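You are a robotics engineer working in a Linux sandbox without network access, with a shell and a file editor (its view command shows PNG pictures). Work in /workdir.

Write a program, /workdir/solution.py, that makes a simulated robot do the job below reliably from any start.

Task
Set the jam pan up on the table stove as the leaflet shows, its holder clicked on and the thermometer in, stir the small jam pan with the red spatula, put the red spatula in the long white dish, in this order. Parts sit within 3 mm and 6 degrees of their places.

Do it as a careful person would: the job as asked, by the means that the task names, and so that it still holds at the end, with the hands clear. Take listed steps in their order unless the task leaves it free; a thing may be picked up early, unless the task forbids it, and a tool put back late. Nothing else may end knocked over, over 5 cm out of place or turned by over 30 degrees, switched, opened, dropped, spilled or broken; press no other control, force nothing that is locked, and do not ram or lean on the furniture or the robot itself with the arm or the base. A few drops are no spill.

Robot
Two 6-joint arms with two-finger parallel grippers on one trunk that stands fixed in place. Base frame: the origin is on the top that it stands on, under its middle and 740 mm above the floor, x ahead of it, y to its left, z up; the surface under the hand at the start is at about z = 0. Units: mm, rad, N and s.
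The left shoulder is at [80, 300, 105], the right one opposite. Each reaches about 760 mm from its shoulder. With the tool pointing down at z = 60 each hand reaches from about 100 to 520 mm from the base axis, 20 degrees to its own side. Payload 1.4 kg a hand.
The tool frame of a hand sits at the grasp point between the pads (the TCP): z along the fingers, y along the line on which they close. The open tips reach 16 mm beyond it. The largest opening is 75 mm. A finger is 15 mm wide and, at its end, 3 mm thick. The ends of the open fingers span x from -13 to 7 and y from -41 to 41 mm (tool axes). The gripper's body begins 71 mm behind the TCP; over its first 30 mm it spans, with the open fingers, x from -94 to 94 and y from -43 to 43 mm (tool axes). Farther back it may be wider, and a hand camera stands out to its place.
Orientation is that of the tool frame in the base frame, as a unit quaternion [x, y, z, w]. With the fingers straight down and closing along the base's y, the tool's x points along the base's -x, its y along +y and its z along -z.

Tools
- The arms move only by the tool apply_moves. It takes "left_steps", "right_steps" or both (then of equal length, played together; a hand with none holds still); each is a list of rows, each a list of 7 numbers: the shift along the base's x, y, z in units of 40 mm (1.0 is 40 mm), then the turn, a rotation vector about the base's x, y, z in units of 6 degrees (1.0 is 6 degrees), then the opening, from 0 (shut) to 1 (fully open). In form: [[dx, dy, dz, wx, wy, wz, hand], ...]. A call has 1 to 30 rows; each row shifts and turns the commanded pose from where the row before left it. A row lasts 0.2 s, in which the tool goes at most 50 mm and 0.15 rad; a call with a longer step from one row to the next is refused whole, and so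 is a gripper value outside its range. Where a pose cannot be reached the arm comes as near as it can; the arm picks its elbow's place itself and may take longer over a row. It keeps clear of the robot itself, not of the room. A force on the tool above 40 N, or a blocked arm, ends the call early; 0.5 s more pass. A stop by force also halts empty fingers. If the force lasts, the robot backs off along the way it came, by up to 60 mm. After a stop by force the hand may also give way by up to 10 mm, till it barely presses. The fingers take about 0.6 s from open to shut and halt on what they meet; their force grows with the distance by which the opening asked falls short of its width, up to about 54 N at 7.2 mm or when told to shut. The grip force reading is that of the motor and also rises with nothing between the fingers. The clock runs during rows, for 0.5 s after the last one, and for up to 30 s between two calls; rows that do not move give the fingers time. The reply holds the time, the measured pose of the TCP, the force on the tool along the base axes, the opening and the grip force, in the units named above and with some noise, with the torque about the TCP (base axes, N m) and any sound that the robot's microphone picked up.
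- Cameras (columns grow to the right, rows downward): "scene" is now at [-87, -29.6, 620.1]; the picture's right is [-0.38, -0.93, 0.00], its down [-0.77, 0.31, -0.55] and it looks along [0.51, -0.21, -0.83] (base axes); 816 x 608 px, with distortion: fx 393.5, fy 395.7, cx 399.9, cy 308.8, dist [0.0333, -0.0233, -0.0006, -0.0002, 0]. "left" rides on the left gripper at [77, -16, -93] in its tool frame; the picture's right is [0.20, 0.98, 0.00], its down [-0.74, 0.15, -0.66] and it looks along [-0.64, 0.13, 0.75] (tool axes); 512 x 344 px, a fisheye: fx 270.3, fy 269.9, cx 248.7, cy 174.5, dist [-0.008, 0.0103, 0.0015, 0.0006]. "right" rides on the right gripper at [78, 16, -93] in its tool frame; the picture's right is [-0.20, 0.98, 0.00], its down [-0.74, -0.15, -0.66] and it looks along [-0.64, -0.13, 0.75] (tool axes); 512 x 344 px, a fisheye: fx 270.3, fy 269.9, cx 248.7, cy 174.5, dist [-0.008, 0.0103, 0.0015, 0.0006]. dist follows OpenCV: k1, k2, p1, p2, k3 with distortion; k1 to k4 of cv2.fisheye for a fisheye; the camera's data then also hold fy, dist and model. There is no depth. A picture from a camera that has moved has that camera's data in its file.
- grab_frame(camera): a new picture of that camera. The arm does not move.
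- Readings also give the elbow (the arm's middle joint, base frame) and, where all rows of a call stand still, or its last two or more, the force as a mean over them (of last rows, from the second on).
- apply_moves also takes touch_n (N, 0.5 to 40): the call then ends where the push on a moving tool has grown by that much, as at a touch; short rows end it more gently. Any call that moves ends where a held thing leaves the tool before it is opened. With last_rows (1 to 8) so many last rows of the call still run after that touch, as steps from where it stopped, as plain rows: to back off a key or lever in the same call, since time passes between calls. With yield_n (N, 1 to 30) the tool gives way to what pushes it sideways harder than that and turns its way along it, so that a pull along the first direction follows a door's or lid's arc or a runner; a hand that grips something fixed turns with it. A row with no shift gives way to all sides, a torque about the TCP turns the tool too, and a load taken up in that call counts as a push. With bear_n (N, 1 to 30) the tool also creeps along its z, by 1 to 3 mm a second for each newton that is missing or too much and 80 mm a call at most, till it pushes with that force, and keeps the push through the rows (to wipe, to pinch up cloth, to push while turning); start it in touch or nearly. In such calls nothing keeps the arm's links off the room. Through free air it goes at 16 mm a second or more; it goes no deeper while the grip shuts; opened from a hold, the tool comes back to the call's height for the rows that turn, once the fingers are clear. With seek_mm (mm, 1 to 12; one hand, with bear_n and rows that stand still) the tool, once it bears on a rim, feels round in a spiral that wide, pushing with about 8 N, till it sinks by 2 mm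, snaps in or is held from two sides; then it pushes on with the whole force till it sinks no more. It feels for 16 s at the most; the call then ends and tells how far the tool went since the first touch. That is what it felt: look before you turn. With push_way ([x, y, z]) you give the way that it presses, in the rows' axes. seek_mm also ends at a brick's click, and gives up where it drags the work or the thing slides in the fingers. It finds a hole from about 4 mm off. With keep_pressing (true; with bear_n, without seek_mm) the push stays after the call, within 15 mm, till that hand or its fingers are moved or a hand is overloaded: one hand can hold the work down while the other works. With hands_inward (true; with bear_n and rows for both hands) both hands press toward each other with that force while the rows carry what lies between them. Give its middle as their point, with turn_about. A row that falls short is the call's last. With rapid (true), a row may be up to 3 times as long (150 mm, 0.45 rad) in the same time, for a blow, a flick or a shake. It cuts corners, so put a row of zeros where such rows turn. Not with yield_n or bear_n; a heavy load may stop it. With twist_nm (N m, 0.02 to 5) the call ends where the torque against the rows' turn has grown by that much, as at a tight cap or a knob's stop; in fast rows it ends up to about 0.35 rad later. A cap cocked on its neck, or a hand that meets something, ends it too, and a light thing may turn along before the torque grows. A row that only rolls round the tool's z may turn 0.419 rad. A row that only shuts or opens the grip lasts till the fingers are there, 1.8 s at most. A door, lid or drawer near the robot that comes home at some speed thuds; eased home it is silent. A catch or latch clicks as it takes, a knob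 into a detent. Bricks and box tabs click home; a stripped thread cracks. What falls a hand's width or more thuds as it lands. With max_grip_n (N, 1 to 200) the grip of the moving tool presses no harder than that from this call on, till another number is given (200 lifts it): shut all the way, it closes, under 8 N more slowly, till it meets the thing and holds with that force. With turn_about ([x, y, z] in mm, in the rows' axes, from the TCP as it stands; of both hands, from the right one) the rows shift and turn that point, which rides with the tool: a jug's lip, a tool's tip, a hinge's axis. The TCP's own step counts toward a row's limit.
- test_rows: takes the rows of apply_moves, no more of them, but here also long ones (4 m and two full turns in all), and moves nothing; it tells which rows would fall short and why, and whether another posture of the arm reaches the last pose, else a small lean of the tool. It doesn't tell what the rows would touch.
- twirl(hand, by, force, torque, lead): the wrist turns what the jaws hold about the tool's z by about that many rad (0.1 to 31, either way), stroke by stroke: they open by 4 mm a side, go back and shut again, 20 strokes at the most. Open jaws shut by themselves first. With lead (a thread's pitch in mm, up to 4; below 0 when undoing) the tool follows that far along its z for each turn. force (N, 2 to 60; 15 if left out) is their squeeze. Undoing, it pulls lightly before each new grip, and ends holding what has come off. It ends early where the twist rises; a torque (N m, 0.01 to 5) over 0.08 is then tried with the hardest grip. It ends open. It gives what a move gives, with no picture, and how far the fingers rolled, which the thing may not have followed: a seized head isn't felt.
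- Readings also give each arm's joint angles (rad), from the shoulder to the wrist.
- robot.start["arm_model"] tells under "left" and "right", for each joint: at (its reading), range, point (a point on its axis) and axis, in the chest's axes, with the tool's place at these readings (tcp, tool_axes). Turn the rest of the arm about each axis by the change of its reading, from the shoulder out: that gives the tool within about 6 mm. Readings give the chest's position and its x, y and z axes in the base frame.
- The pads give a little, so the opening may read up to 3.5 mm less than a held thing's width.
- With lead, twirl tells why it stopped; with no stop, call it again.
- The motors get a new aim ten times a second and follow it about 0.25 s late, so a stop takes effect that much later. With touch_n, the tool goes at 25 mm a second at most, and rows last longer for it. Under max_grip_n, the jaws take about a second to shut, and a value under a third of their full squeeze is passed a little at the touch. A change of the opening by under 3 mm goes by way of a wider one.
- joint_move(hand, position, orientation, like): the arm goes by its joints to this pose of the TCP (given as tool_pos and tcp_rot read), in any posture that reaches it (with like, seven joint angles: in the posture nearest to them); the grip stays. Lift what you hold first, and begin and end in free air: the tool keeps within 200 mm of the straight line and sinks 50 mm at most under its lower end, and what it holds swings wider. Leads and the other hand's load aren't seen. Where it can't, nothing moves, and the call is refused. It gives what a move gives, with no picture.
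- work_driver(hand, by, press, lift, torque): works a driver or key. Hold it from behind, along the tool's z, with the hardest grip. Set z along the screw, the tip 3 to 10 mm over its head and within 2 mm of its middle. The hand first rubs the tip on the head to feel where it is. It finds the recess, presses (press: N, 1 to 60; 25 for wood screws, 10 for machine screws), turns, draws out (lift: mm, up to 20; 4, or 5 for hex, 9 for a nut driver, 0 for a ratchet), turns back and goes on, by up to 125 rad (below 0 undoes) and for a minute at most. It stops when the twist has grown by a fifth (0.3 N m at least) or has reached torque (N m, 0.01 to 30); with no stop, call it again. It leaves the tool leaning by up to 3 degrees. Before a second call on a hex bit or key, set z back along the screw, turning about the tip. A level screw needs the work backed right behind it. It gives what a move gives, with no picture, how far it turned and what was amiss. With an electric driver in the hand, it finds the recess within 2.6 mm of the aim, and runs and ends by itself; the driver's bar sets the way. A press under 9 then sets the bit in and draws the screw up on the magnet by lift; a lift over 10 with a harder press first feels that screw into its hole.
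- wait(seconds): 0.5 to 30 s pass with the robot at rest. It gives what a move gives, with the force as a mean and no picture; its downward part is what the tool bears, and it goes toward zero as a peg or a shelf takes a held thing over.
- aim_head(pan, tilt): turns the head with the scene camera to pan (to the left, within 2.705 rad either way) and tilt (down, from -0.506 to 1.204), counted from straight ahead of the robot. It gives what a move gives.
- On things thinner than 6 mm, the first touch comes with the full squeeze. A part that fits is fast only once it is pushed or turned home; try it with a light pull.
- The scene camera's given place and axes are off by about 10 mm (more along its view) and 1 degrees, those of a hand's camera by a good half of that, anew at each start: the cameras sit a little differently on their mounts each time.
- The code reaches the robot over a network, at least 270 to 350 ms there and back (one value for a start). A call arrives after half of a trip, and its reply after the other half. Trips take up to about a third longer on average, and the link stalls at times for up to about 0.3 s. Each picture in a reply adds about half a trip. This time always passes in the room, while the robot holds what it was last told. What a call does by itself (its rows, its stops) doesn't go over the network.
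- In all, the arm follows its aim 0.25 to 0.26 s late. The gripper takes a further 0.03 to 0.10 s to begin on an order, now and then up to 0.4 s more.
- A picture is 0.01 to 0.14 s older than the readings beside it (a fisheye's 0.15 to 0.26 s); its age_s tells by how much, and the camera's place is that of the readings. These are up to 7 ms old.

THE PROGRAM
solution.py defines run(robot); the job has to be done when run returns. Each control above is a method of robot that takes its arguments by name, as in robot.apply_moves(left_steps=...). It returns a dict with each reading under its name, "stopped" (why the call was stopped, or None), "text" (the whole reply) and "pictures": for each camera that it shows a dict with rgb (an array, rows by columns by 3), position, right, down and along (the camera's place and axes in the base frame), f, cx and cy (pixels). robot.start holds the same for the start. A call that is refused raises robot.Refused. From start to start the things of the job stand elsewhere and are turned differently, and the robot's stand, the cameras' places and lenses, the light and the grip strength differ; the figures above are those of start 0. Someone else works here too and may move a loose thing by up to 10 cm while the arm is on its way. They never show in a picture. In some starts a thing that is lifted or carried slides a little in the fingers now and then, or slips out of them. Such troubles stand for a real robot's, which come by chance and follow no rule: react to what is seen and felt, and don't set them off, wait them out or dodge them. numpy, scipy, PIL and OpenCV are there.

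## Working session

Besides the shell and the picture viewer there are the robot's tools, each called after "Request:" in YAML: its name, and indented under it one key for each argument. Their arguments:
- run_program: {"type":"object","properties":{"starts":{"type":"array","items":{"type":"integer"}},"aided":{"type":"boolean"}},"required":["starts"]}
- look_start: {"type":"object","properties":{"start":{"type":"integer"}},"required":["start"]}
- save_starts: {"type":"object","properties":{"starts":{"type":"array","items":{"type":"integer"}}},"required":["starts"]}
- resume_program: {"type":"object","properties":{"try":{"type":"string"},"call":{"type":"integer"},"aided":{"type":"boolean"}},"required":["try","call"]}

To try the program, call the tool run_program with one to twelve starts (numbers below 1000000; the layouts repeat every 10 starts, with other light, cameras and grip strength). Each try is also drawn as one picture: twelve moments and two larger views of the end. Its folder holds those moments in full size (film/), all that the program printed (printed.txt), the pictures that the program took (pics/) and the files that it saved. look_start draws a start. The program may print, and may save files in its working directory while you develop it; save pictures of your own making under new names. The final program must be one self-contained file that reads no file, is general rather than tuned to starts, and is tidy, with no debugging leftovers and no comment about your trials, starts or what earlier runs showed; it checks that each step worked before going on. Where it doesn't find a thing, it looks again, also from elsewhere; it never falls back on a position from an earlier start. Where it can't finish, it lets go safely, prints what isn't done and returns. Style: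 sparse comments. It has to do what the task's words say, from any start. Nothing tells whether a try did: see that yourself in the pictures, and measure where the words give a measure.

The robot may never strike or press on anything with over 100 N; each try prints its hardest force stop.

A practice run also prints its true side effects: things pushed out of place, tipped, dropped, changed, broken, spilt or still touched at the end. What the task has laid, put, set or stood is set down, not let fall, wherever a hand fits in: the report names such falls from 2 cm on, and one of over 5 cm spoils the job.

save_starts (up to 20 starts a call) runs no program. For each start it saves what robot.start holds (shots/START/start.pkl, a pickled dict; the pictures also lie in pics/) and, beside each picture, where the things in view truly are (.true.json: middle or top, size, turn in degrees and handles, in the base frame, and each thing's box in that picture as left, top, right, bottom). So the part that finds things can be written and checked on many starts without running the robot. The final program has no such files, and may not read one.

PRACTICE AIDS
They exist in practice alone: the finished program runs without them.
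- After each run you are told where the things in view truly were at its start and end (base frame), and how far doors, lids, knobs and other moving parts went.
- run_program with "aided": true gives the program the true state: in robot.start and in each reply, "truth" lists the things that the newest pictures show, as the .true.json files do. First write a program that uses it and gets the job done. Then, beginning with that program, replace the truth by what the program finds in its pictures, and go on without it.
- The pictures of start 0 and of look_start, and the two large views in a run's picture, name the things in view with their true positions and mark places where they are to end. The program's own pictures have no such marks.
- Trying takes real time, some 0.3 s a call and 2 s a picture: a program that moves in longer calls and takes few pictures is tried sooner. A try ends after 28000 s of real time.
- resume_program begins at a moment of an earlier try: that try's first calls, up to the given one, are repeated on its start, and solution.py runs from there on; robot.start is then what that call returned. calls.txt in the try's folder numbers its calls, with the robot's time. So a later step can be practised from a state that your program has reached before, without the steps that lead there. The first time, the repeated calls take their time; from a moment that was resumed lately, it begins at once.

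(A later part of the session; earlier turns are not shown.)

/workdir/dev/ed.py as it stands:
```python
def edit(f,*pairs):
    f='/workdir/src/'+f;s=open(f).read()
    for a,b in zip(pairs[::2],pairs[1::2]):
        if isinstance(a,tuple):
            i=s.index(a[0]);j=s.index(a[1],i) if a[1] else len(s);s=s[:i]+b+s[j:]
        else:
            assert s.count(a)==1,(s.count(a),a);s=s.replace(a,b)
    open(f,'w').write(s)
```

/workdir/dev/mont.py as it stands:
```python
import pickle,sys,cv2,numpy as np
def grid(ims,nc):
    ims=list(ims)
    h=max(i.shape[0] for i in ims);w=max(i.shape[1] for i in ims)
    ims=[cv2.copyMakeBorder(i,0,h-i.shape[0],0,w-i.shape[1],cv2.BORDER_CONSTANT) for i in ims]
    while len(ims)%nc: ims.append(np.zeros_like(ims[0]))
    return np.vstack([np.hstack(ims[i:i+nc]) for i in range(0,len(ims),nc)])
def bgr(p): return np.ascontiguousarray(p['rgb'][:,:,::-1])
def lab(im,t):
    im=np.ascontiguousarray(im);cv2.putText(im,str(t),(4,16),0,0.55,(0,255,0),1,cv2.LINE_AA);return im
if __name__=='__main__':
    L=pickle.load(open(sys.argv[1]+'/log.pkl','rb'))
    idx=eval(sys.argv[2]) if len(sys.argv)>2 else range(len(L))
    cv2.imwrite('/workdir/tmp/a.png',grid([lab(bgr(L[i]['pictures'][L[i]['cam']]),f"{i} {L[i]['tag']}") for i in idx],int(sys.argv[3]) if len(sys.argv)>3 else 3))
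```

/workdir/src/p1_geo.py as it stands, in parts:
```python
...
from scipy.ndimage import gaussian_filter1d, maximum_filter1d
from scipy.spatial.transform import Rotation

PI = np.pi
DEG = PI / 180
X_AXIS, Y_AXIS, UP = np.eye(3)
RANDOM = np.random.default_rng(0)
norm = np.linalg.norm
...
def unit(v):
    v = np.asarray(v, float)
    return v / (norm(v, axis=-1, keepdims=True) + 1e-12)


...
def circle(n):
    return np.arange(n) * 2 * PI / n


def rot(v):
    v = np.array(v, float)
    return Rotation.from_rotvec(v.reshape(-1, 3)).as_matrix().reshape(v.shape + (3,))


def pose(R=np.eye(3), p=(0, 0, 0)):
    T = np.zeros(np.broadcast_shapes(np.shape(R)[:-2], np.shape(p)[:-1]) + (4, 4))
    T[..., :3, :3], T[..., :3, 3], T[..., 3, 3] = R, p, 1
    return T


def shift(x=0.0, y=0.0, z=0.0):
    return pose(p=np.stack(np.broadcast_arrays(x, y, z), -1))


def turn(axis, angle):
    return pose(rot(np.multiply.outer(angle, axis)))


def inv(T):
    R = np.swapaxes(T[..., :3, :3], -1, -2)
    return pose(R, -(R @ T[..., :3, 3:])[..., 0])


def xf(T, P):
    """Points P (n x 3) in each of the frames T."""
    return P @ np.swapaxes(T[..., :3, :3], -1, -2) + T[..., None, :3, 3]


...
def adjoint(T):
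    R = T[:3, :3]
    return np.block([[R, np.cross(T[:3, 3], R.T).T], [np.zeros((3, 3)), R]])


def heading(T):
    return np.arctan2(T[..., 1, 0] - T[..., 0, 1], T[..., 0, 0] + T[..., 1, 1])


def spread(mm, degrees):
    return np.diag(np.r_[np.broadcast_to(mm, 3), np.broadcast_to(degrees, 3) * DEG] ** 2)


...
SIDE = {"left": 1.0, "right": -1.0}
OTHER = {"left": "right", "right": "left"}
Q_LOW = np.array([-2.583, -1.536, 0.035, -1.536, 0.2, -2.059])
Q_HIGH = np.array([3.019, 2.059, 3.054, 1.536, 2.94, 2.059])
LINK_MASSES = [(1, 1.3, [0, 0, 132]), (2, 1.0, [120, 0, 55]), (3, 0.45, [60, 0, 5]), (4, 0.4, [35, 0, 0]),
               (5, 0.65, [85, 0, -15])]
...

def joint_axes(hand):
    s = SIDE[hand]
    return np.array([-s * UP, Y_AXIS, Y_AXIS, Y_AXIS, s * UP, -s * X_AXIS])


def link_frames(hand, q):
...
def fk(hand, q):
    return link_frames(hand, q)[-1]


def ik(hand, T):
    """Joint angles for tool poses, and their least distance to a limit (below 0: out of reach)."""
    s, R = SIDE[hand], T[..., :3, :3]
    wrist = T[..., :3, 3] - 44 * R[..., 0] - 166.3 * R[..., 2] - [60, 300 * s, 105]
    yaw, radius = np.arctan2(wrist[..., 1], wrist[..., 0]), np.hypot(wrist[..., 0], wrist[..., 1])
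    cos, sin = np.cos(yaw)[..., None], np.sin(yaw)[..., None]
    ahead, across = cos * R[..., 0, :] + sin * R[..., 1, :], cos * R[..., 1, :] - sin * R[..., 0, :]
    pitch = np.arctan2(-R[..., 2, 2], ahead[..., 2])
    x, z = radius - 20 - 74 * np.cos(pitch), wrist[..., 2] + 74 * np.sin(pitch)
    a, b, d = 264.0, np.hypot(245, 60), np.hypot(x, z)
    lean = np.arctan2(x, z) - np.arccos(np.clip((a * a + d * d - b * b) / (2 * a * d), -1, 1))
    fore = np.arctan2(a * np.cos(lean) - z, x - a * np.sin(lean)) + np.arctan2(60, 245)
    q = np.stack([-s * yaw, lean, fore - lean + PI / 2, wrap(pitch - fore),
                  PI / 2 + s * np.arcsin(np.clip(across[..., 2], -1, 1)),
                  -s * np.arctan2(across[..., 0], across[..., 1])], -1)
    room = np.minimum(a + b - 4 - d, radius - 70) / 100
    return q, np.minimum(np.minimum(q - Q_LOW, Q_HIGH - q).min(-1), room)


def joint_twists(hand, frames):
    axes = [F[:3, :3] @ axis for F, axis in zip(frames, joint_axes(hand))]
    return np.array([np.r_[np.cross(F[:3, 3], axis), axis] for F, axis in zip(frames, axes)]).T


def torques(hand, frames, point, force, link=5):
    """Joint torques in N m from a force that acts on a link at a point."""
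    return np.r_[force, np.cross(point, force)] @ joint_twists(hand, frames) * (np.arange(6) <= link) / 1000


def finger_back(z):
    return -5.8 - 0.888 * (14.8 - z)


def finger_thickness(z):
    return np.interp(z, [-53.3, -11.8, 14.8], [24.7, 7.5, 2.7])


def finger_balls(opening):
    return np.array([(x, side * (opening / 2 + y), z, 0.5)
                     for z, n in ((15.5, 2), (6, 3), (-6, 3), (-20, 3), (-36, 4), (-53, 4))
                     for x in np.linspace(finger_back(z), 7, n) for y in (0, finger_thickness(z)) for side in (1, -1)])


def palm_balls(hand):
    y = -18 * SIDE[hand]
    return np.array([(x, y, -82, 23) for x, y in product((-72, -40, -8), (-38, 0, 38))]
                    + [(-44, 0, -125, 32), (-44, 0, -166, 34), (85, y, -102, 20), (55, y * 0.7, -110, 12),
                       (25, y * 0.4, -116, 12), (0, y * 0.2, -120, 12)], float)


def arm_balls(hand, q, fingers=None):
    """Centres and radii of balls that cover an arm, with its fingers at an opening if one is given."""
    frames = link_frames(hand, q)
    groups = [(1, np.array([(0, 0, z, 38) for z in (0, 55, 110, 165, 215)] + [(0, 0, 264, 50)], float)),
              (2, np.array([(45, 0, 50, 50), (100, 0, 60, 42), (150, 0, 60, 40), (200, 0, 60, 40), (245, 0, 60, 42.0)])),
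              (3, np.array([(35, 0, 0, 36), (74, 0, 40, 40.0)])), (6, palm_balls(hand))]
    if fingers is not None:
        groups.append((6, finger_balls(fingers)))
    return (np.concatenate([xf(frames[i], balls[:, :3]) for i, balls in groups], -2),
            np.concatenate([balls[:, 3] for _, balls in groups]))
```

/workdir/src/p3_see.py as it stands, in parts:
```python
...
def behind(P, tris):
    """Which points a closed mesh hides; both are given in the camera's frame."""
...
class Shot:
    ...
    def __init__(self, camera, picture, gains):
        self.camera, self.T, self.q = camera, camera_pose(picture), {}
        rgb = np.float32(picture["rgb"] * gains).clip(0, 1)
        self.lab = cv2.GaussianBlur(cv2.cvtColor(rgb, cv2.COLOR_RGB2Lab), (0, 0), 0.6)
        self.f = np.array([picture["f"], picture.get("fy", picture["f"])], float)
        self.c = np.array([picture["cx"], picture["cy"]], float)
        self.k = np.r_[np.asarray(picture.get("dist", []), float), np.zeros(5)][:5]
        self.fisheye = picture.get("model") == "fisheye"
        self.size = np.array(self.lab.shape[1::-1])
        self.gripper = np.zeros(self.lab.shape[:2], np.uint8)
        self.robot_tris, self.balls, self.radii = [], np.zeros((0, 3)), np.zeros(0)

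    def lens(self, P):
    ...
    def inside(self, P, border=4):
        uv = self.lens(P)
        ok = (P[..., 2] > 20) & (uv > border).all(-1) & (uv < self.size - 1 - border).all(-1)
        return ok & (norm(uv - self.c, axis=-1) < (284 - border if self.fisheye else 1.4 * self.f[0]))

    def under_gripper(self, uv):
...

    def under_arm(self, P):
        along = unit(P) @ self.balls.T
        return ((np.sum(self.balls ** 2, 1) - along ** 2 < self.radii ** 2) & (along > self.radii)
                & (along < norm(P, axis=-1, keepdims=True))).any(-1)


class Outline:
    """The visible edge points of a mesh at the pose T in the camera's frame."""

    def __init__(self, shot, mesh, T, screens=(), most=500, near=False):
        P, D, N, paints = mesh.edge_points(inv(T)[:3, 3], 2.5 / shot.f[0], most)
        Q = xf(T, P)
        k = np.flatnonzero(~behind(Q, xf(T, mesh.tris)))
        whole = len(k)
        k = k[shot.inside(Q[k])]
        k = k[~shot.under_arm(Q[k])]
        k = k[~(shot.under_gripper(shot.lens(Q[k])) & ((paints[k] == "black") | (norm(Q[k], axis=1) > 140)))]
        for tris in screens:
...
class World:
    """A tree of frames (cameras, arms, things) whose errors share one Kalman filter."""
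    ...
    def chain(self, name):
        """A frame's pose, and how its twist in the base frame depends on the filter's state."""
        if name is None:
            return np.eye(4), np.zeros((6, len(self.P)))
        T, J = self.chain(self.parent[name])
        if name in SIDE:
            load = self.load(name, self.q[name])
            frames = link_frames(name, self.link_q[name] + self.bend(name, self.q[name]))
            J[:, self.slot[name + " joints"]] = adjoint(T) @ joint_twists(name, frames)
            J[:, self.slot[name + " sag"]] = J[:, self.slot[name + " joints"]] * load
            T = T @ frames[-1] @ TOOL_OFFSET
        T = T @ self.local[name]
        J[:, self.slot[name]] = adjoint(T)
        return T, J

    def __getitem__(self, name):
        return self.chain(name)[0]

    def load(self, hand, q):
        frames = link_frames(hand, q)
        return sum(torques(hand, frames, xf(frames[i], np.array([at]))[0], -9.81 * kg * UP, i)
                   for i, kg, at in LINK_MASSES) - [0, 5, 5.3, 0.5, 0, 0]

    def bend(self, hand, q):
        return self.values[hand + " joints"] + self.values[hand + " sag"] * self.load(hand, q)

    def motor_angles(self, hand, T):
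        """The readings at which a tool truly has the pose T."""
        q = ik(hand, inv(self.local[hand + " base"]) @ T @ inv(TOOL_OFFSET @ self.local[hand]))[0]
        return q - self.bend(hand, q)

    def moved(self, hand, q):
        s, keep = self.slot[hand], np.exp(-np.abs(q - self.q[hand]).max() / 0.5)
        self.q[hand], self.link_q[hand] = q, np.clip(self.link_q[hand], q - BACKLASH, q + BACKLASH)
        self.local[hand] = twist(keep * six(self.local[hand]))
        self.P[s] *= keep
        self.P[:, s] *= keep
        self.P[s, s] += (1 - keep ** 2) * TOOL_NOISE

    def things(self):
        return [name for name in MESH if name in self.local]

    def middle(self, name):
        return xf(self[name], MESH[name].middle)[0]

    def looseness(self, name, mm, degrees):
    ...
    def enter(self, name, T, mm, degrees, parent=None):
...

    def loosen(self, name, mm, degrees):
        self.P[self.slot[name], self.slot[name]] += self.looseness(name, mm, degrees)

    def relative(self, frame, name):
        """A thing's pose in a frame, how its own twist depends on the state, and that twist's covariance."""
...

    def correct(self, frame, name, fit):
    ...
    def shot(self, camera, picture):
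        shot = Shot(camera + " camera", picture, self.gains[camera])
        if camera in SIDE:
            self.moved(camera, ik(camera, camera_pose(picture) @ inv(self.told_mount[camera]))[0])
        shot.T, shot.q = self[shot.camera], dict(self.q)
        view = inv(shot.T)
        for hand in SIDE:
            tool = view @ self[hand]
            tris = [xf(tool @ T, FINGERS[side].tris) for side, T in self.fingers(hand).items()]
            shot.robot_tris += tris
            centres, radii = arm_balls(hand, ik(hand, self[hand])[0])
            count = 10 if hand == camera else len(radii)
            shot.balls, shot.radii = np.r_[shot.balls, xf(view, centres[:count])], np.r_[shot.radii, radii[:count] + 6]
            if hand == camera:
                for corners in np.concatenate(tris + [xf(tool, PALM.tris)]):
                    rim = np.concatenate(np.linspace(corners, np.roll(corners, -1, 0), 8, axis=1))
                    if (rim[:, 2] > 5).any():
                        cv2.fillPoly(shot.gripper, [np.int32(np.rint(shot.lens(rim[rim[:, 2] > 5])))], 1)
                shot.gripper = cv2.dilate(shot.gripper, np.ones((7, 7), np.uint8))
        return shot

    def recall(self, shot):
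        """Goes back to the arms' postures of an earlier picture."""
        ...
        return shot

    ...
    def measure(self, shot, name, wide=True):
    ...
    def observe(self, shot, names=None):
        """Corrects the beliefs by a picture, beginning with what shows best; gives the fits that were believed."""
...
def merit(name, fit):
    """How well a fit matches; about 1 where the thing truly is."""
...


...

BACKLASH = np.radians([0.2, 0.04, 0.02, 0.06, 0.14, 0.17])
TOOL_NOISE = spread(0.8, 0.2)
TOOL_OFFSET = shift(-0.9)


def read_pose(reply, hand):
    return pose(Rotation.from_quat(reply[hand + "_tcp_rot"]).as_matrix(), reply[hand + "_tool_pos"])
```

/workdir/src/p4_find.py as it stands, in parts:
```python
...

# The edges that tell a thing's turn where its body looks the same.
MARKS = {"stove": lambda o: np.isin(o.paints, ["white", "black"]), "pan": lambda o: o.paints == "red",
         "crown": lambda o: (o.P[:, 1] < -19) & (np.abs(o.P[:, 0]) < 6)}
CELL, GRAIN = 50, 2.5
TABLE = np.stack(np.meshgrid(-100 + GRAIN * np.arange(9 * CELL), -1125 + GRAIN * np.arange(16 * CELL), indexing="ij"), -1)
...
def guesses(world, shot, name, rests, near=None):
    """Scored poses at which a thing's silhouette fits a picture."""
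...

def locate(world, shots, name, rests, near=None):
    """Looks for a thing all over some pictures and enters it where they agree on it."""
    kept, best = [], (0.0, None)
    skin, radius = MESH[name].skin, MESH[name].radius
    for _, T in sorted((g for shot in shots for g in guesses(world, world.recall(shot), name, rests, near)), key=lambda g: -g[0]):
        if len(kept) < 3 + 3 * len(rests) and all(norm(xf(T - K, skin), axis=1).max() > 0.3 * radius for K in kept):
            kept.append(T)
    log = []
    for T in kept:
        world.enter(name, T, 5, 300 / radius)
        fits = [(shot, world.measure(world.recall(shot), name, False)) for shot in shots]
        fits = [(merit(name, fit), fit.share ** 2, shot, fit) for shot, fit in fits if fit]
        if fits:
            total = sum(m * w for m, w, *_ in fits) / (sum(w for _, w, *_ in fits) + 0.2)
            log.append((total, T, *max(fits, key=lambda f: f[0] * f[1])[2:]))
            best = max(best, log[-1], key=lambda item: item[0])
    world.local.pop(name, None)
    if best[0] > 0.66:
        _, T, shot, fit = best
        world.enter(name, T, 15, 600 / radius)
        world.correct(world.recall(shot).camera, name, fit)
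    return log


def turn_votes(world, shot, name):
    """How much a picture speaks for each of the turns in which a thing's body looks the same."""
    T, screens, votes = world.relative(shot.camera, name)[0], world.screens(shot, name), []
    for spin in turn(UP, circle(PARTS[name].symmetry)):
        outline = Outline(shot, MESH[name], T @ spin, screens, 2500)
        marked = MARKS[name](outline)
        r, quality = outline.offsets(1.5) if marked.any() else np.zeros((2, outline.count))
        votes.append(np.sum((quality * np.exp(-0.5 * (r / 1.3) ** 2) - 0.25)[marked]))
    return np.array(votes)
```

```bash
cd /workdir/dev; cat > t.py <<'E'
from ed import edit
edit('p1_geo.py',
'''    """Joint angles for tool poses, and their least distance to a limit (below 0: out of reach)."""''',
'''    """Joint angles for tool poses, and how much nearer or farther the wrist could be."""''',
('    room = np.minimum(a + b - 4 - d','\n\n\ndef joint_twists'),'    return q, np.minimum(a + b - 4 - d, radius - 70)',
'from scipy.spatial.transform','from scipy.sparse.csgraph import dijkstra\nfrom scipy.spatial.transform',
'''LINK_MASSES =''','''BACKLASH = np.radians([0.2, 0.04, 0.02, 0.06, 0.14, 0.17])
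TOOL_OFFSET, TOOL_NOISE = shift(-0.9), spread(0.8, 0.2)
LINK_MASSES =''',
'''def joint_axes(hand):''','''def read_pose(reply, hand):
    return pose(Rotation.from_quat(reply[hand + "_tcp_rot"]).as_matrix(), reply[hand + "_tool_pos"])


def joint_axes(hand):''',
('def joint_twists','def finger_back'),'''def joint_twists(hand, frames):
    frames = np.array(frames[:6])
    axes = np.einsum("ijk,ik->ij", frames[:, :3, :3], joint_axes(hand))
    return np.c_[np.cross(frames[:, :3, 3], axes), axes].T


def torques(hand, q, weights):
    """Joint torques in N m from weights, each given as link, newtons and place on that link."""
    frames = link_frames(hand, q)
    twists = joint_twists(hand, frames)
    return sum(-newtons * np.r_[UP, np.cross(xf(frames[link], np.array(at))[0], UP)] @ twists * (np.arange(6) <= link)
               for link, newtons, at in weights) / 1000


def own_load(hand, q):
    return torques(hand, q, LINK_WEIGHTS) - [0, 5, 5.3, 0.5, 0, 0]


''',
('LINK_MASSES =','MOUNT ='),'''LINK_WEIGHTS = [(1, 12.8, [0, 0, 132]), (2, 9.8, [120, 0, 55]), (3, 4.4, [60, 0, 5]), (4, 3.9, [35, 0, 0]),
                (5, 6.4, [85, 0, -15])]
''',
('def arm_balls',None),'''def arm_balls(hand, q, carried):
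    """Balls (x, y, z, radius) that cover an arm, followed by those that its tool carries."""
    frames = link_frames(hand, q)
    groups = [(1, np.array([(0, 0, z, 38) for z in (0, 55, 110, 165, 215)] + [(0, 0, 264, 50)])),
              (2, np.array([(45, 0, 50, 50), (100, 0, 60, 42), (150, 0, 60, 40), (200, 0, 60, 40), (245, 0, 60, 42)])),
              (3, np.array([(35, 0, 0, 36), (74, 0, 40, 40)])), (6, np.r_[palm_balls(hand), carried])]
    return np.concatenate([xf_balls(frames[i], balls) for i, balls in groups], -2)


def xf_balls(T, balls):
    centres = xf(T, balls[..., :3])
    return np.concatenate([centres, np.broadcast_to(balls[..., 3:], centres[..., :1].shape)], -1)


def ball_gap(a, b):
    """The least distance between two sets of balls."""
    p, q = a[..., :3], np.swapaxes(b[..., :3], -1, -2)
    squares = np.sum(p * p, -1, keepdims=True) + np.sum(q * q, -2, keepdims=True) - 2 * p @ q
    return (np.abs(squares) ** 0.5 - a[..., 3:] - b[..., None, :, 3]).min((-1, -2))


''')
edit('p3_see.py',
('\n\nBACKLASH =',None),'\n\n',
'''np.zeros((0, 3)), np.zeros(0)''','np.zeros((0, 4))','self.robot_tris, self.balls, self.radii =','self.robot_tris, self.balls =',
('        along = unit(P) @ self.balls.T','\n\n\nclass Outline'),'''        centres, radii = self.balls[:, :3], self.balls[:, 3] + 6
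        along = unit(P) @ centres.T
        return ((np.sum(centres ** 2, 1) - along ** 2 < radii ** 2) & (along > radii)
                & (along < norm(P, axis=-1, keepdims=True))).any(-1)''',
('            load = self.load(name','            T = T @ frames[-1]'),'''            frames = link_frames(name, self.posture(name))
            J[:, self.slot[name + " joints"]] = adjoint(T) @ joint_twists(name, frames)
            J[:, self.slot[name + " sag"]] = J[:, self.slot[name + " joints"]] * own_load(name, self.q[name])
''',
('    def __getitem__','    def moved'),'''    def __getitem__(self, name):
        if name in SIDE:
            return self.tool(name, self.posture(name))
        return self[self.parent[name]] @ self.local[name] if name else np.eye(4)

    def bend(self, hand, q):
        """How far the joints truly stand beyond their readings."""
        return self.values[hand + " joints"] + self.values[hand + " sag"] * own_load(hand, q)

    def posture(self, hand):
        return self.link_q[hand] + self.bend(hand, self.q[hand])

    def tool(self, hand, q):
        return self.local[hand + " base"] @ fk(hand, q) @ TOOL_OFFSET @ self.local[hand]

    def reach(self, hand, T):
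        """Postures for true tool poses, and their least distance to a limit (below 0: out of reach)."""
        q, room = ik(hand, inv(self.local[hand + " base"]) @ T @ inv(TOOL_OFFSET @ self.local[hand]))
        motors = q - self.values[hand + " joints"]
        return q, np.minimum(np.minimum(motors - Q_LOW, Q_HIGH - motors).min(-1), room / 100)

    def balls(self, hand, q, carried=np.zeros((0, 4))):
        return xf_balls(self.local[hand + " base"], arm_balls(hand, q, carried))

    def read(self, reply):
        for hand in SIDE:
            self.moved(hand, ik(hand, read_pose(reply, hand))[0])
            self.opening[hand] = reply[hand + "_opening"]

''',
'''    def middle(self, name):''','''    def holder_of(self, name):
        return self.parent[name] if self.parent[name] in SIDE else None

    def riders(self, frame):
        """The things that move with a frame."""
        direct = [name for name in self.things() if self.parent[name] == frame]
        return direct + [name for child in direct for name in self.riders(child)]

    def middle(self, name):''',
'''    def loosen(self, name''','''    def attach(self, name, parent, mm, degrees, spin=0.0):
        """Lets a thing ride on another frame, turned about its own axis by spin."""
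        T, H, _ = self.relative(parent, name)
        F = np.eye(len(self.P))
        F[self.slot[name]] = adjoint(turn(UP, -spin)) @ H
        self.local[name], self.parent[name], self.P = T @ turn(UP, spin), parent, F @ self.P @ F.T
        self.loosen(name, mm, degrees)

    def loosen(self, name''',
('            centres, radii = arm_balls','            if hand == camera:\n'),'''            balls = xf_balls(view, self.balls(hand, self.posture(hand)))
            shot.balls = np.r_[shot.balls, balls[:10] if hand == camera else balls]
''')
edit('p4_find.py',
('# The edges that tell','CELL, GRAIN'),'',
('def locate',None),'''def locate(world, shots, name, rests, near=None):
    """Looks for a thing all over some pictures and enters it where they agree on it."""
    skin, radius = MESH[name].skin, MESH[name].radius
    found = [guess for shot in shots for guess in guesses(world, world.recall(shot), name, rests, near)]
    others = set(world.things()) - {name, "pan", "dish", *world.riders(name)}
    beliefs = dict(world.local), dict(world.parent), world.P.copy()
    tried, best = [], (0.0,)
    for _, T in sorted(found, key=lambda guess: -guess[0]):
        if len(tried) > 7 + 3 * len(rests) or best[0] > 0.95:
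            break
        if (any(norm(xf(T - K, skin), axis=1).max() < 0.3 * radius for K in tried)
                or any(np.mean(gap_to(other, xf(inv(world[other]) @ T, skin)) < 0) > 0.1 for other in others)):
            continue
        tried.append(T)
        world.enter(name, T, 5, 300 / radius)
        fits = [(shot, world.measure(world.recall(shot), name, False)) for shot in shots]
        fits = [(merit(name, fit), fit.share ** 2, shot, fit) for shot, fit in fits if fit]
        total = sum(m * w for m, w, *_ in fits) / (sum(w for _, w, *_ in fits) + 0.2)
        if total > best[0]:
            best = total, T, *max(fits, key=lambda f: f[0] * f[1])[2:]
    if best[0] < 0.66:
        world.local, world.parent, world.P = beliefs
        return False
    _, T, shot, fit = best
    world.enter(name, T, 15, 600 / radius)
    world.correct(world.recall(shot).camera, name, fit)
    world.recall(shots[-1])
    return True


def notch_votes(world, shot):
    """How much the crown's top stands out from its neighbourhood, all round its edge."""
    probe = np.array(list(product((-4.5, -1.5, 1.5, 4.5), (-22, -23.5, -25), [16.3])))
    Q = xf(world.relative(shot.camera, "crown")[0] @ turn(UP, circle(72)), probe)
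    spots = Q.mean(1)
    hidden = ~shot.inside(spots, 12) | shot.under_arm(spots) | shot.under_gripper(shot.lens(Q)).any(1)
    for tris in world.screens(shot, "crown"):
        hidden |= behind(spots, tris)
    colour = cv2.remap(shot.lab, np.float32(shot.lens(Q)), None, cv2.INTER_LINEAR).mean(1)
    colour[hidden] = np.nan
    votes = np.sum((colour - np.roll(colour, 5, 0)) * (colour - np.roll(colour, -5, 0)), 1)
    return gaussian_filter1d(np.nan_to_num(votes).clip(0) ** 0.5, 1, mode="wrap")


def turn_votes(world, shot, name):
    """How much a picture speaks for each of the turns in which a thing's body looks the same."""
    if name == "crown":
        return notch_votes(world, shot)
    T, screens, votes = world.relative(shot.camera, name)[0], world.screens(shot, name), []
    for spin in turn(UP, circle(PARTS[name].symmetry)):
        outline = Outline(shot, MESH[name], T @ spin, screens, 2500)
        marked = np.isin(outline.paints, ["white", "black", "red"])
        r, quality = outline.offsets(1.5) if marked.any() else np.zeros((2, outline.count))
        votes.append(np.sum((quality * np.exp(-0.5 * (r / 1.3) ** 2) - 0.25)[marked]))
    return np.array(votes)


def review(world, shots, names, former=None):
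    """Refines things by pictures, and tells by knob, ribs and notch which way stove, pan and crown face."""
    votes = {}
    for shot in shots:
        for name in {"stove", "pan", "crown"} & set(world.observe(world.recall(shot), names)):
            votes[name] = votes.get(name, 0) + turn_votes(world, shot, name)
    for name, tally in votes.items():
        spins = circle(len(tally))
        if name in (former or {}):
            tally = tally + 2 * np.cos(heading(world[name]) + spins - heading(former[name]))
        world.attach(name, world.parent[name], 0, 3 * (name == "crown"), spins[tally.argmax()])


''')
E
python t.py
cat > ../src/p5_plan.py <<'E'
# Planning

def block(x0, x1, y0, y1, z0, z1):
    def distance(P):
        d = np.maximum([x0, y0, z0] - P, P - [x1, y1, z1])
        return norm(d.clip(0), axis=-1) + np.minimum(d.max(-1), 0)
    return distance


def tube(r0, r1, z0, z1):
    section = block(r0 or -r1, r1, -999, 999, z0, z1)
    return lambda P: section(np.stack([np.hypot(P[..., 0], P[..., 1]), 0 * P[..., 1], P[..., 2]], -1))


def around(count, solid):
    return [lambda P, R=R: solid(P @ R) for R in rot(np.outer(circle(count), UP))]


SOLIDS = {
    "stove": [block(-121, 121, -121, 121, 0, PLATE), block(59, 86, -132, -120, 16, 42), tube(0, 10, 0, 65),
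              block(-3, 3, -28, -22, 0, 72)],
    "crown": [tube(0, 28, 0, 16)], "lid": [tube(0, 27, 0, 16)],
    "support": [tube(81, 88, 0, 8), *around(4, block(36, 87, -3, 3, 29, 35)), *around(4, block(81, 87, -3, 3, 0, 43))],
    "pan": [tube(73, 77, 0, 75), tube(0, 75, 0, 40), *around(2, block(75, 110, -33, 33, 63, 72)),
            block(-16, 16, 76, 82, 53, 74)],
    "holder": [block(-18, 18, -14, 2, 0, 28), block(-9, 9, 2, 14, 2, 32)],
    "thermometer": [block(-14, 14, -5, 5, 0, 205)],
    "spatula": [block(-26, 26, -3, 3, 0, 75), block(-9, 9, -4, 4, 75, 250)],
    "dish": [block(-145, 145, -45, 45, 0, DISH_FLOOR), *around(2, block(-145, 145, 41, 45, 0, 15)),
             *around(2, block(138, 145, -45, 45, 0, 15))]}


def gap_to(name, P):
    return np.min([solid(P) for solid in SOLIDS[name]], 0)


Grip = namedtuple("Grip", "grasps costs width opening force weight")
Places = namedtuple("Places", "poses costs sweep")
BACK_OFF = shift(z=-45)


def make_grip(name, spots, tilts, depths, width, force, weight=0.0):
    """Tool poses on a thing; each spot has y along the closing line and z toward the hand at no tilt."""
    options = list(product(spots, circle(2), np.radians(tilts), depths))
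    grasps = np.array([spot @ turn(UP, flip) @ turn(Y_AXIS, PI - tilt) @ shift(depth / 7, 0, depth - 15)
                       for spot, flip, tilt, depth in options])
    costs = np.array([np.sin(tilt) ** 2 + 2 * (depth != depths[0]) for _, _, tilt, depth in options])
    palm = xf_balls(grasps, np.r_[palm_balls("left"), palm_balls("right")])
    free = (gap_to(name, palm[..., :3]) - palm[..., 3]).min(1) > 4
    return Grip(grasps[free], costs[free], width, min(width + 22, 75), force, weight)


ACROSS = turn(UP, PI / 2)
FLAT = turn(X_AXIS, PI / 2) @ ACROSS
GRIPS = {name: make_grip(name, *rest) for name, *rest in (
    ("crown", turn(UP, np.radians(np.arange(30, 151, 15))) @ shift(z=10), [-15, 0, 15, 28], [6], 57.6, 25),
    ("lid", turn(UP, circle(12)[:6]) @ shift(z=12), [0, 14, 26], [3.5], 52.8, 25),
    ("support", turn(UP, circle(4)) @ shift(54, 0, 32), [-30, -15, 0, 15, 30], [13], 5.8, 200, 1.5),
    ("pan", turn(UP, np.radians([-38, 38, *range(135, 226, 15)])) @ shift(0, 76, 62) @ turn(X_AXIS, -2 * DEG),
     [-30, -15, 0, 10, 20, 30], [15], 3.1, 200, 5),
    ("holder", [shift(0, -5.5, 24) @ ACROSS], range(-50, 51, 10), [4], 35.8, 200),
    ("thermometer", shift(z=[60, 90, 120, 187]) @ FLAT, range(0, 360, 15), [10, 3], 28, 25),
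    ("spatula", shift(z=[110, 150, 230]) @ FLAT, range(0, 360, 15), [10, 3], 18.4, 200))}


def lifted(*heights):
    return shift(z=np.array(heights, float))


class Planner:
    """Knows what is in the way, and chooses grasps, routes and lookouts."""

    def __init__(self, world):
        self.world, self.first = world, {}
        self.unknown = np.ones(TABLE.shape[:2], np.uint8)
        self.height, self.room = np.full(TABLE.shape[:2], 115.0), [tube(0, 45, 0, 900)]

    def cells(self, P):
        return np.clip((P[:, :2] - TABLE[0, 0]) / GRAIN, 0, np.array(TABLE.shape[:2]) - 1).astype(np.int32)

    def map_room(self):
        """Takes all that lies away from the job's things for clutter, and what lies beyond them for walls."""
        world, spots = self.world, []
        for name in world.things():
            self.first.setdefault(name, world[name])
            spots.append(xf(world[name], MESH[name].skin))
            cv2.fillConvexPoly(self.unknown, cv2.convexHull(self.cells(spots[-1])[:, ::-1].copy()), 0)
        self.height = np.clip(1.6 * (GRAIN * cv2.distanceTransform(self.unknown, cv2.DIST_L2, 3) - 25), BOARD, 115)
        spots, dish = np.concatenate(spots), world.middle("dish")
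        low, high, far = min(spots[:, 1].min(), -300) - 140, max(spots[:, 1].max(), 300) + 140, spots[:, 0].max()
        self.room[1:] = [lambda P: np.min([P[:, 1] - low, high - P[:, 1], far + 100 - P[:, 0]], 0),
                         lambda P: np.maximum(0.8 * (far - 80 - P[:, 0]) + 0.6 * P[:, 2], 155 - np.abs(P[:, 1] - dish[1]))]

    def clearance(self, balls, without=()):
        """How far sets of balls stay from the room and from the things."""
        P = balls[..., :3].reshape(-1, 3)
        gap = np.min([P[:, 2] - self.height[tuple(self.cells(P).T)]] + [solid(P) for solid in self.room], 0)
        for name in set(self.world.things()) - set(without):
            T, mesh = self.world[name], MESH[name]
            near = np.flatnonzero(norm(P - xf(T, mesh.middle), axis=1) < mesh.radius + 90)
            if len(near):
                gap[near] = np.minimum(gap[near], gap_to(name, xf(inv(T), P[near])))
        return (gap.reshape(balls.shape[:-1]) - balls[..., 3] * 1.15).min(-1)

    def carried(self, hand):
        """Balls in the tool's frame that cover its fingers and what they hold."""
        world = self.world
        skins = [xf(inv(world[hand]) @ world[name], MESH[name].skin) for name in world.riders(hand)]
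        return np.concatenate([finger_balls(world.opening[hand])] + [np.pad(skin, ((0, 0), (0, 1))) for skin in skins])

    def freedom(self, hand, other_postures=()):
        """A function that tells how far postures keep an arm and its load from everything else."""
        world, other, carried = self.world, OTHER[hand], self.carried(hand)
        neighbour = np.concatenate(world.balls(other, np.array([world.posture(other), *other_postures]), self.carried(other)))
        foot = np.array([[60, 300 * SIDE[hand], 40, 60]])

        def gaps(q):
            balls = world.balls(hand, q, carried)
            return np.min([self.clearance(balls[:, 3:], world.riders(hand)), ball_gap(balls, neighbour) - 5,
                           ball_gap(balls[:, 13:], balls[:, :8]), ball_gap(balls[:, 13:], foot)], 0)
        return gaps

    def within_limits(self, hand, q):
        offset = self.world.values[hand + " joints"]
        return np.clip(q, Q_LOW + offset + 0.04, Q_HIGH + offset - 0.04)

    def route(self, hand, goal):
        """Postures between which an arm can go straight to a goal; a pan stays level."""
        world, start, gaps = self.world, self.world.posture(hand), self.freedom(hand)
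        level = world.local["pan"] if "pan" in world.riders(hand) else None
        ends = np.array([start, goal])
        end_gaps, end_spots = gaps(ends), world.tool(hand, ends)[:, :3, 3]

        def risk(q):
            T = world.tool(hand, q)
            wanted = np.minimum(end_gaps - 2 + 0.25 * norm(T[:, None, :3, 3] - end_spots, axis=2), 25).min(1)
            short = wanted - gaps(q)
            if level is not None:
                short = np.maximum(short, 3 * (np.arccos((T @ level)[:, 2, 2].clip(-1, 1)) / DEG - 7))
            return np.where(short > np.maximum(0.7 * wanted, 3), np.inf, short.clip(0) / 30)

        for count in (0, 40, 150, 400):
            T = world.tool(hand, start + RANDOM.random((count + 1, 1)) * (goal - start))
            offsets = RANDOM.normal(size=(count + 1, 3)) * count ** 0.5 * [6, 6, 4] + [-20, 0, 50]
            if level is None:
                vias = world.reach(hand, pose(p=offsets) @ T)[0] + RANDOM.normal(size=(count + 1, 6)) * count / 1500
            else:
                T = T @ level
                T = pose(p=T[:, :3, 3] + offsets) @ turn(UP, heading(T) + RANDOM.normal(0, 0.2, count + 1))
                vias = world.reach(hand, T @ inv(level))[0]
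            vias = self.within_limits(hand, vias)
            nodes = np.r_[ends, vias[np.isfinite(risk(vias))][:count]]
            lengths = norm((nodes[:, None] - nodes) * [1, 1, 1, 0.6, 0.5, 0.4], axis=2) + 0.05
            costs, checked = lengths.copy(), set()
            for _ in range(20 + count):
                totals, before = dijkstra(costs, indices=1, return_predecessors=True)
                if totals[0] > lengths[0, 1] + 0.02 + count / 30:
                    break
                path = [0]
                while path[-1] != 1:
                    path.append(before[path[-1]])
                legs = set(zip(path, path[1:])) - checked
                if not legs:
                    return nodes[path[1:]]
                for i, j in legs:
                    costs[i, j] = costs[j, i] = lengths[i, j] + risk(
                        np.linspace(nodes[i], nodes[j], int(lengths[i, j] / 0.03) + 2)[1:-1]).sum()
                    checked |= {(i, j), (j, i)}
        raise Trouble(f"the {hand} arm finds no free way")

    def lookout(self, hand, point, other_postures=(), watch=True):
        """A posture well clear of the other arm's coming ones, from which the hand's camera sees a point."""
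        world, count = self.world, 6000
        rays = unit(RANDOM.normal(size=(count, 3)) * [1, 1, 0.4] - 0.8 * UP)
        distance = 170 + 500 * RANDOM.random(count) ** 2
        right = unit(np.cross(RANDOM.normal(size=(count, 3)) + 2 * UP, rays))
        cameras = pose(np.stack([right, np.cross(rays, right), rays], -1), point - distance[:, None] * rays)
        q, margin = world.reach(hand, cameras @ turn(X_AXIS, -0.2) @ inv(world.local[hand + " camera"]))
        costs = watch * distance / 100 + 0.3 * norm(q - world.posture(hand), axis=1)
        best = np.flatnonzero(margin > 0.1)
        best = best[np.argsort(costs[best])]
        gaps, other = self.freedom(hand, other_postures), OTHER[hand]
        screen = world.balls(other, [world.posture(other), *other_postures][-1])
        for k in np.array_split(best, len(best) // 30 + 1):
            sight = np.pad(np.linspace(point - 45 * rays[k], cameras[k, :3, 3], 12, axis=1), ((0, 0), (0, 0), (0, 1)))
            hidden = np.minimum(ball_gap(sight, screen) - 15, self.clearance(sight, world.riders(other))) < 5
            free = (gaps(q[k]) > 40) & ~(hidden & watch)
            if free.any():
                return q[k[free.argmax()]]
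        return world.posture(hand)

    def grasp_costs(self, hand, name, places, grasps):
        """How awkward it is to take or leave a thing at each place with each grasp."""
        world = self.world
        tools = (places.poses[:, None] @ grasps)[:, :, None]
        q, margin = world.reach(hand, np.concatenate([tools @ BACK_OFF, places.sweep @ tools], 2))
        margin = margin.min(2)
        costs, ok = np.full(margin.shape, np.inf), margin > 0.02
        balls = world.balls(hand, q[ok], finger_balls(GRIPS[name].opening))[:, :, 3:]
        gap = self.clearance(balls, [name, *world.riders(name)]).min(1)
        gap = np.minimum(gap, ball_gap(balls[:, 0, 10:25], balls[:, 0, :5]))
        costs[ok] = np.where(gap > -1, 0.12 / margin[ok] + 5 / (gap.clip(-1) + 2), np.inf)
        return costs + np.reshape(places.costs, (-1, 1))

    def table_stops(self, name):
        """Free places on the boards at which a thing can be set down for a new grasp."""
        if name not in ("pan", "holder", "crown", "support"):
            return Places(np.zeros((0, 4, 4)), 0, lifted(0))
        pan, support, crown = (self.first[other][:3, 3] for other in ("pan", "support", "crown"))
        spots = np.array([pan, 0.75 * pan + 0.25 * support, 0.45 * pan + 0.55 * support, crown]) * [1, 1, 0]
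        poses = np.concatenate(pose(p=spots + BOARD * UP)[:, None] @ turn(UP, circle(24)))
        skins = xf_balls(shift(z=15) @ poses, np.pad(MESH[name].skin, ((0, 0), (0, 1))))
        return Places(poses[self.clearance(skins, [name]) > 12], 5, lifted(0, 40))

    def handovers(self, name, grasps):
        """The cost of passing a thing between each left and each right grasp, and where to do it."""
        count, world = 250, self.world
        poses = pose(Rotation.random(count, 1).as_matrix(), RANDOM.uniform([220, -130, 200], [450, 130, 450], (count, 3)))
        places = Places(poses @ pose(p=-MESH[name].middle), 2.5, lifted(0))
        places = places._replace(poses=places.poses[
            self.clearance(xf_balls(places.poses, np.pad(MESH[name].skin, ((0, 0), (0, 1)))), [name]) > 40])
        left, right = (np.float32(self.grasp_costs(hand, name, places, grasps[hand])) for hand in SIDE)
        bodies = {hand: xf_balls(grasps[hand], np.r_[palm_balls(hand), finger_balls(GRIPS[name].opening)]) for hand in SIDE}
        gap = np.array([ball_gap(body, bodies["right"]) for body in bodies["left"]])
        best = np.array([(column[:, None] + right).argmin(0) for column in left.T])
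        costs = np.take_along_axis(left.T, best, 1) + np.take_along_axis(right, best, 0)
        return np.where(gap > 20, costs + 30 / gap.clip(20), np.inf), places.poses[best]

    def plan(self, name, goal, afterwards=None):
        """The next step that brings a thing to a goal: its kind, the hand, and a grasp, a place or the goal's index."""
        world, grip, holder = self.world, GRIPS[name], self.world.holder_of(name)
        grasps = {hand: np.r_[grip.grasps, [inv(world.local[name]) if hand == holder else grip.grasps[0]]] for hand in SIDE}
        fresh = np.r_[grip.costs, np.inf]
        at_goal = {hand: self.grasp_costs(hand, name, goal, grasps[hand]) for hand in SIDE}
        if afterwards:
            for hand in SIDE:
                at_goal[hand] += self.grasp_costs(hand, name, afterwards, grasps[hand]).min(0).clip(0, 12)
        if holder:
            entry = {hand: np.where(np.isinf(fresh) & (hand == holder), 0, np.inf) for hand in SIDE}
        else:
            here = Places(world[name][None], 0, lifted(0, 30))
            entry = {hand: self.grasp_costs(hand, name, here, grasps[hand])[0] + fresh
                     + 0.3 * norm(world.reach(hand, here.poses @ grasps[hand] @ BACK_OFF)[0] - world.posture(hand), axis=1).clip(0, 1)
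                     for hand in SIDE}
        steps = {hand: {"finish": at_goal[hand]} for hand in SIDE}

        def remaining(hand):
            return np.min([costs.min(0, initial=np.inf) for costs in steps[hand].values()], 0)

        if min((entry[hand] + remaining(hand)).min() for hand in SIDE) > 9:
            stops = self.table_stops(name)
            at_stop = {hand: self.grasp_costs(hand, name, stops, grasps[hand]) for hand in SIDE}
            passing, meetings = self.handovers(name, grasps) if name in ("thermometer", "spatula") else (None, None)
            for _ in range(2):
                onward = {hand: remaining(hand) + fresh for hand in SIDE}
                from_stop = np.min([(at_stop[hand] + onward[hand]).min(1) for hand in SIDE], 0)
                for hand in SIDE:
                    steps[hand]["rest"] = at_stop[hand] + from_stop[:, None]
                    if passing is not None:
                        steps[hand]["pass"] = (passing.T if hand == "left" else passing) + onward[OTHER[hand]][:, None]
        hand = min(SIDE, key=lambda hand: (entry[hand] + remaining(hand)).min())
        totals = entry[hand] + remaining(hand)
        self.total = totals.min()
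        if np.isinf(totals.min()):
            raise Trouble(f"no grasp brings the {name} to its place")
        if not holder:
            return "take", hand, grasps[hand][totals.argmin()]
        kind = min(steps[hand], key=lambda kind: steps[hand][kind][:, -1].min(initial=np.inf))
        k = steps[hand][kind][:, -1].argmin()
        if kind == "pass":
            return kind, hand, (meetings[-1, k] if hand == "left" else meetings[k, -1], grip.grasps[k])
        return kind, hand, stops.poses[k] if kind == "rest" else k


E
cat > pl.py <<'E'
from lib import *
class Trouble(Exception): pass
SEAT={'crown':('stove',shift(z=PLATE)[None],22),'lid':('crown',shift(z=10.2)@turn(UP,circle(24)),12),'support':('stove',shift(z=PLATE)@turn(UP,circle(4)+PI/4),8),
 'pan':('stove',shift(z=PLATE+35.4)[None],12),'holder':('pan',shift(0,71.3,58.7)[None],22),'thermometer':('holder',shift(0,-6.35,-54.7)@turn(UP,circle(2)),90)}
def desc(T): return '%s yaw %.0f down %.0f'%(T[:3,3].round(),np.arctan2(-T[1,0],-T[0,0])/DEG,np.arccos(-T[2,2])/DEG)
def bring(W,P,n,goal,after=None):
    for it in range(8):
        t=time.time()
        try: kind,h,x=P.plan(n,goal,after)
        except Trouble as e: print('   ',n,'FAIL',e);return
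        t=time.time()-t;t2=time.time();r=[]
        def go(h,T):
            q=W.reach(h,T)[0];o=OTHER[h]
            way=np.linspace(W.posture(h),q,6)
            try:
                if not W.riders(o) and P.freedom(o,way)(W.posture(o)[None])[0]<40:
                    qo=P.lookout(o,T[:3,3],way,False);r.append(-len(P.route(o,qo)));setq(o,qo)
                r.append(len(P.route(h,q)))
            except Trouble as e: r.append('NOWAY')
            setq(h,q)
        def setq(h,q): W.q[h]=W.link_q[h]=q-W.bend(h,q)
        def jump(h,T): setq(h,W.reach(h,T)[0])
        if kind=='take':
            T=W[n]@x;W.opening[h]=GRIPS[n].opening;go(h,T@BACK_OFF);jump(h,T);W.attach(n,h,0,0);jump(h,shift(z=30)@T)
        elif kind=='pass':
            T=x[0]@inv(W.local[n]);go(h,T);W.opening[OTHER[h]]=GRIPS[n].opening;go(OTHER[h],x[0]@x[1]@BACK_OFF);jump(OTHER[h],x[0]@x[1]);W.attach(n,OTHER[h],0,0);jump(h,T@BACK_OFF)
        else:
            T=(x if kind=='rest' else goal.poses[x])@inv(W.local[n]);go(h,(shift(z=40) if kind=='rest' else goal.sweep[-1])@T)
            if not after: jump(h,T);W.attach(n,None,0,0);jump(h,T@BACK_OFF)
        if kind!='finish' or V: print('   ',n,kind,h,'%.1f'%P.total,desc(T),r,'%.1fs %.1fs'%(t,time.time()-t2))
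        if kind=='finish': return
V=len(sys.argv)>2
for st in eval(sys.argv[1]):
    s,L,O=load(f'007_start{st}');W=World(s);P=Planner(W)
    for n in MESH: W.enter(n,O[n],1,1)
    W.read(L[0]);P.map_room();print(st,round(heading(O['stove'])/DEG))
    for n,(b,S,rise) in SEAT.items():
        bring(W,P,n,Places(W[b]@S,[0,8] if n=='thermometer' else 0,lifted(0,rise+15)))
        W.enter(n,W[b]@S[0],1,1)
    S=shift(z=DISH_FLOOR+14)@turn(UP,circle(2)+PI/2)[:,None,None]@LYING@turn(UP,np.add.outer(circle(2),np.radians([-30,-20,-10,0,10,20,30])))@shift(z=-125)
    dish=Places(W['dish']@S.reshape(-1,4,4),np.tile([3,1.5,.5,0,.5,1.5,3],4),lifted(0,30))
    bring(W,P,'spatula',Places(W['pan']@shift(0,-5,9)@turn(UP,circle(24)),0,shift([30,-30,0,0,0],[0,0,30,-40,0],[0,0,0,0,95])),dish)
    bring(W,P,'spatula',dish)
E
python pl.py "[0,1]" v
```

```text
0 99
    crown take right 3.2 [ 354. -507.   29.] yaw -138 down 0 [1] 0.0s 0.0s
    crown finish right 1.5 [ 322. -256.   75.] yaw -21 down 0 [2] 0.0s 0.3s
    lid take right 1.8 [ 447. -500.   35.] yaw -58 down 14 [2] 0.1s 0.0s
    lid finish right 0.7 [ 320. -256.   89.] yaw 9 down 14 [2] 0.1s 0.1s
    support take right 1.5 [223.  84.  43.] yaw 84 down 30 [1] 0.0s 0.0s
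    support finish right 0.5 [ 353. -214.   89.] yaw 54 down 30 [2] 0.0s 0.3s
    pan take right 3.3 [401.  37.  73.] yaw -60 down 30 [2] 0.0s 0.1sTraceback (most recent call last):
  File "/workdir/dev/pl.py", line 38, in <module>
    bring(W,P,n,Places(W[b]@S,[0,8] if n=='thermometer' else 0,lifted(0,rise+15)))
    ~~~~~^^^^^^^^^^^^^^^^^^^^^^^^^^^^^^^^^^^^^^^^^^^^^^^^^^^^^^^^^^^^^^^^^^^^^^^^^
  File "/workdir/dev/pl.py", line 28, in bring
    T=(x if kind=='rest' else goal.poses[x])@inv(W.local[n]);go(h,(shift(z=40) if kind=='rest' else goal.sweep[-1])@T)
                                                             ~~^^^^^^^^^^^^^^^^^^^^^^^^^^^^^^^^^^^^^^^^^^^^^^^^^^^^^^^
  File "/workdir/dev/pl.py", line 18, in go
    r.append(len(P.route(h,q)))
                 ~~~~~~~^^^^^
  File "/workdir/src/p5_plan.py", line 169, in route
    raise Trouble(f"the {hand} arm finds no free way")
          ^^^^^^^
NameError: name 'Trouble' is not defined
```

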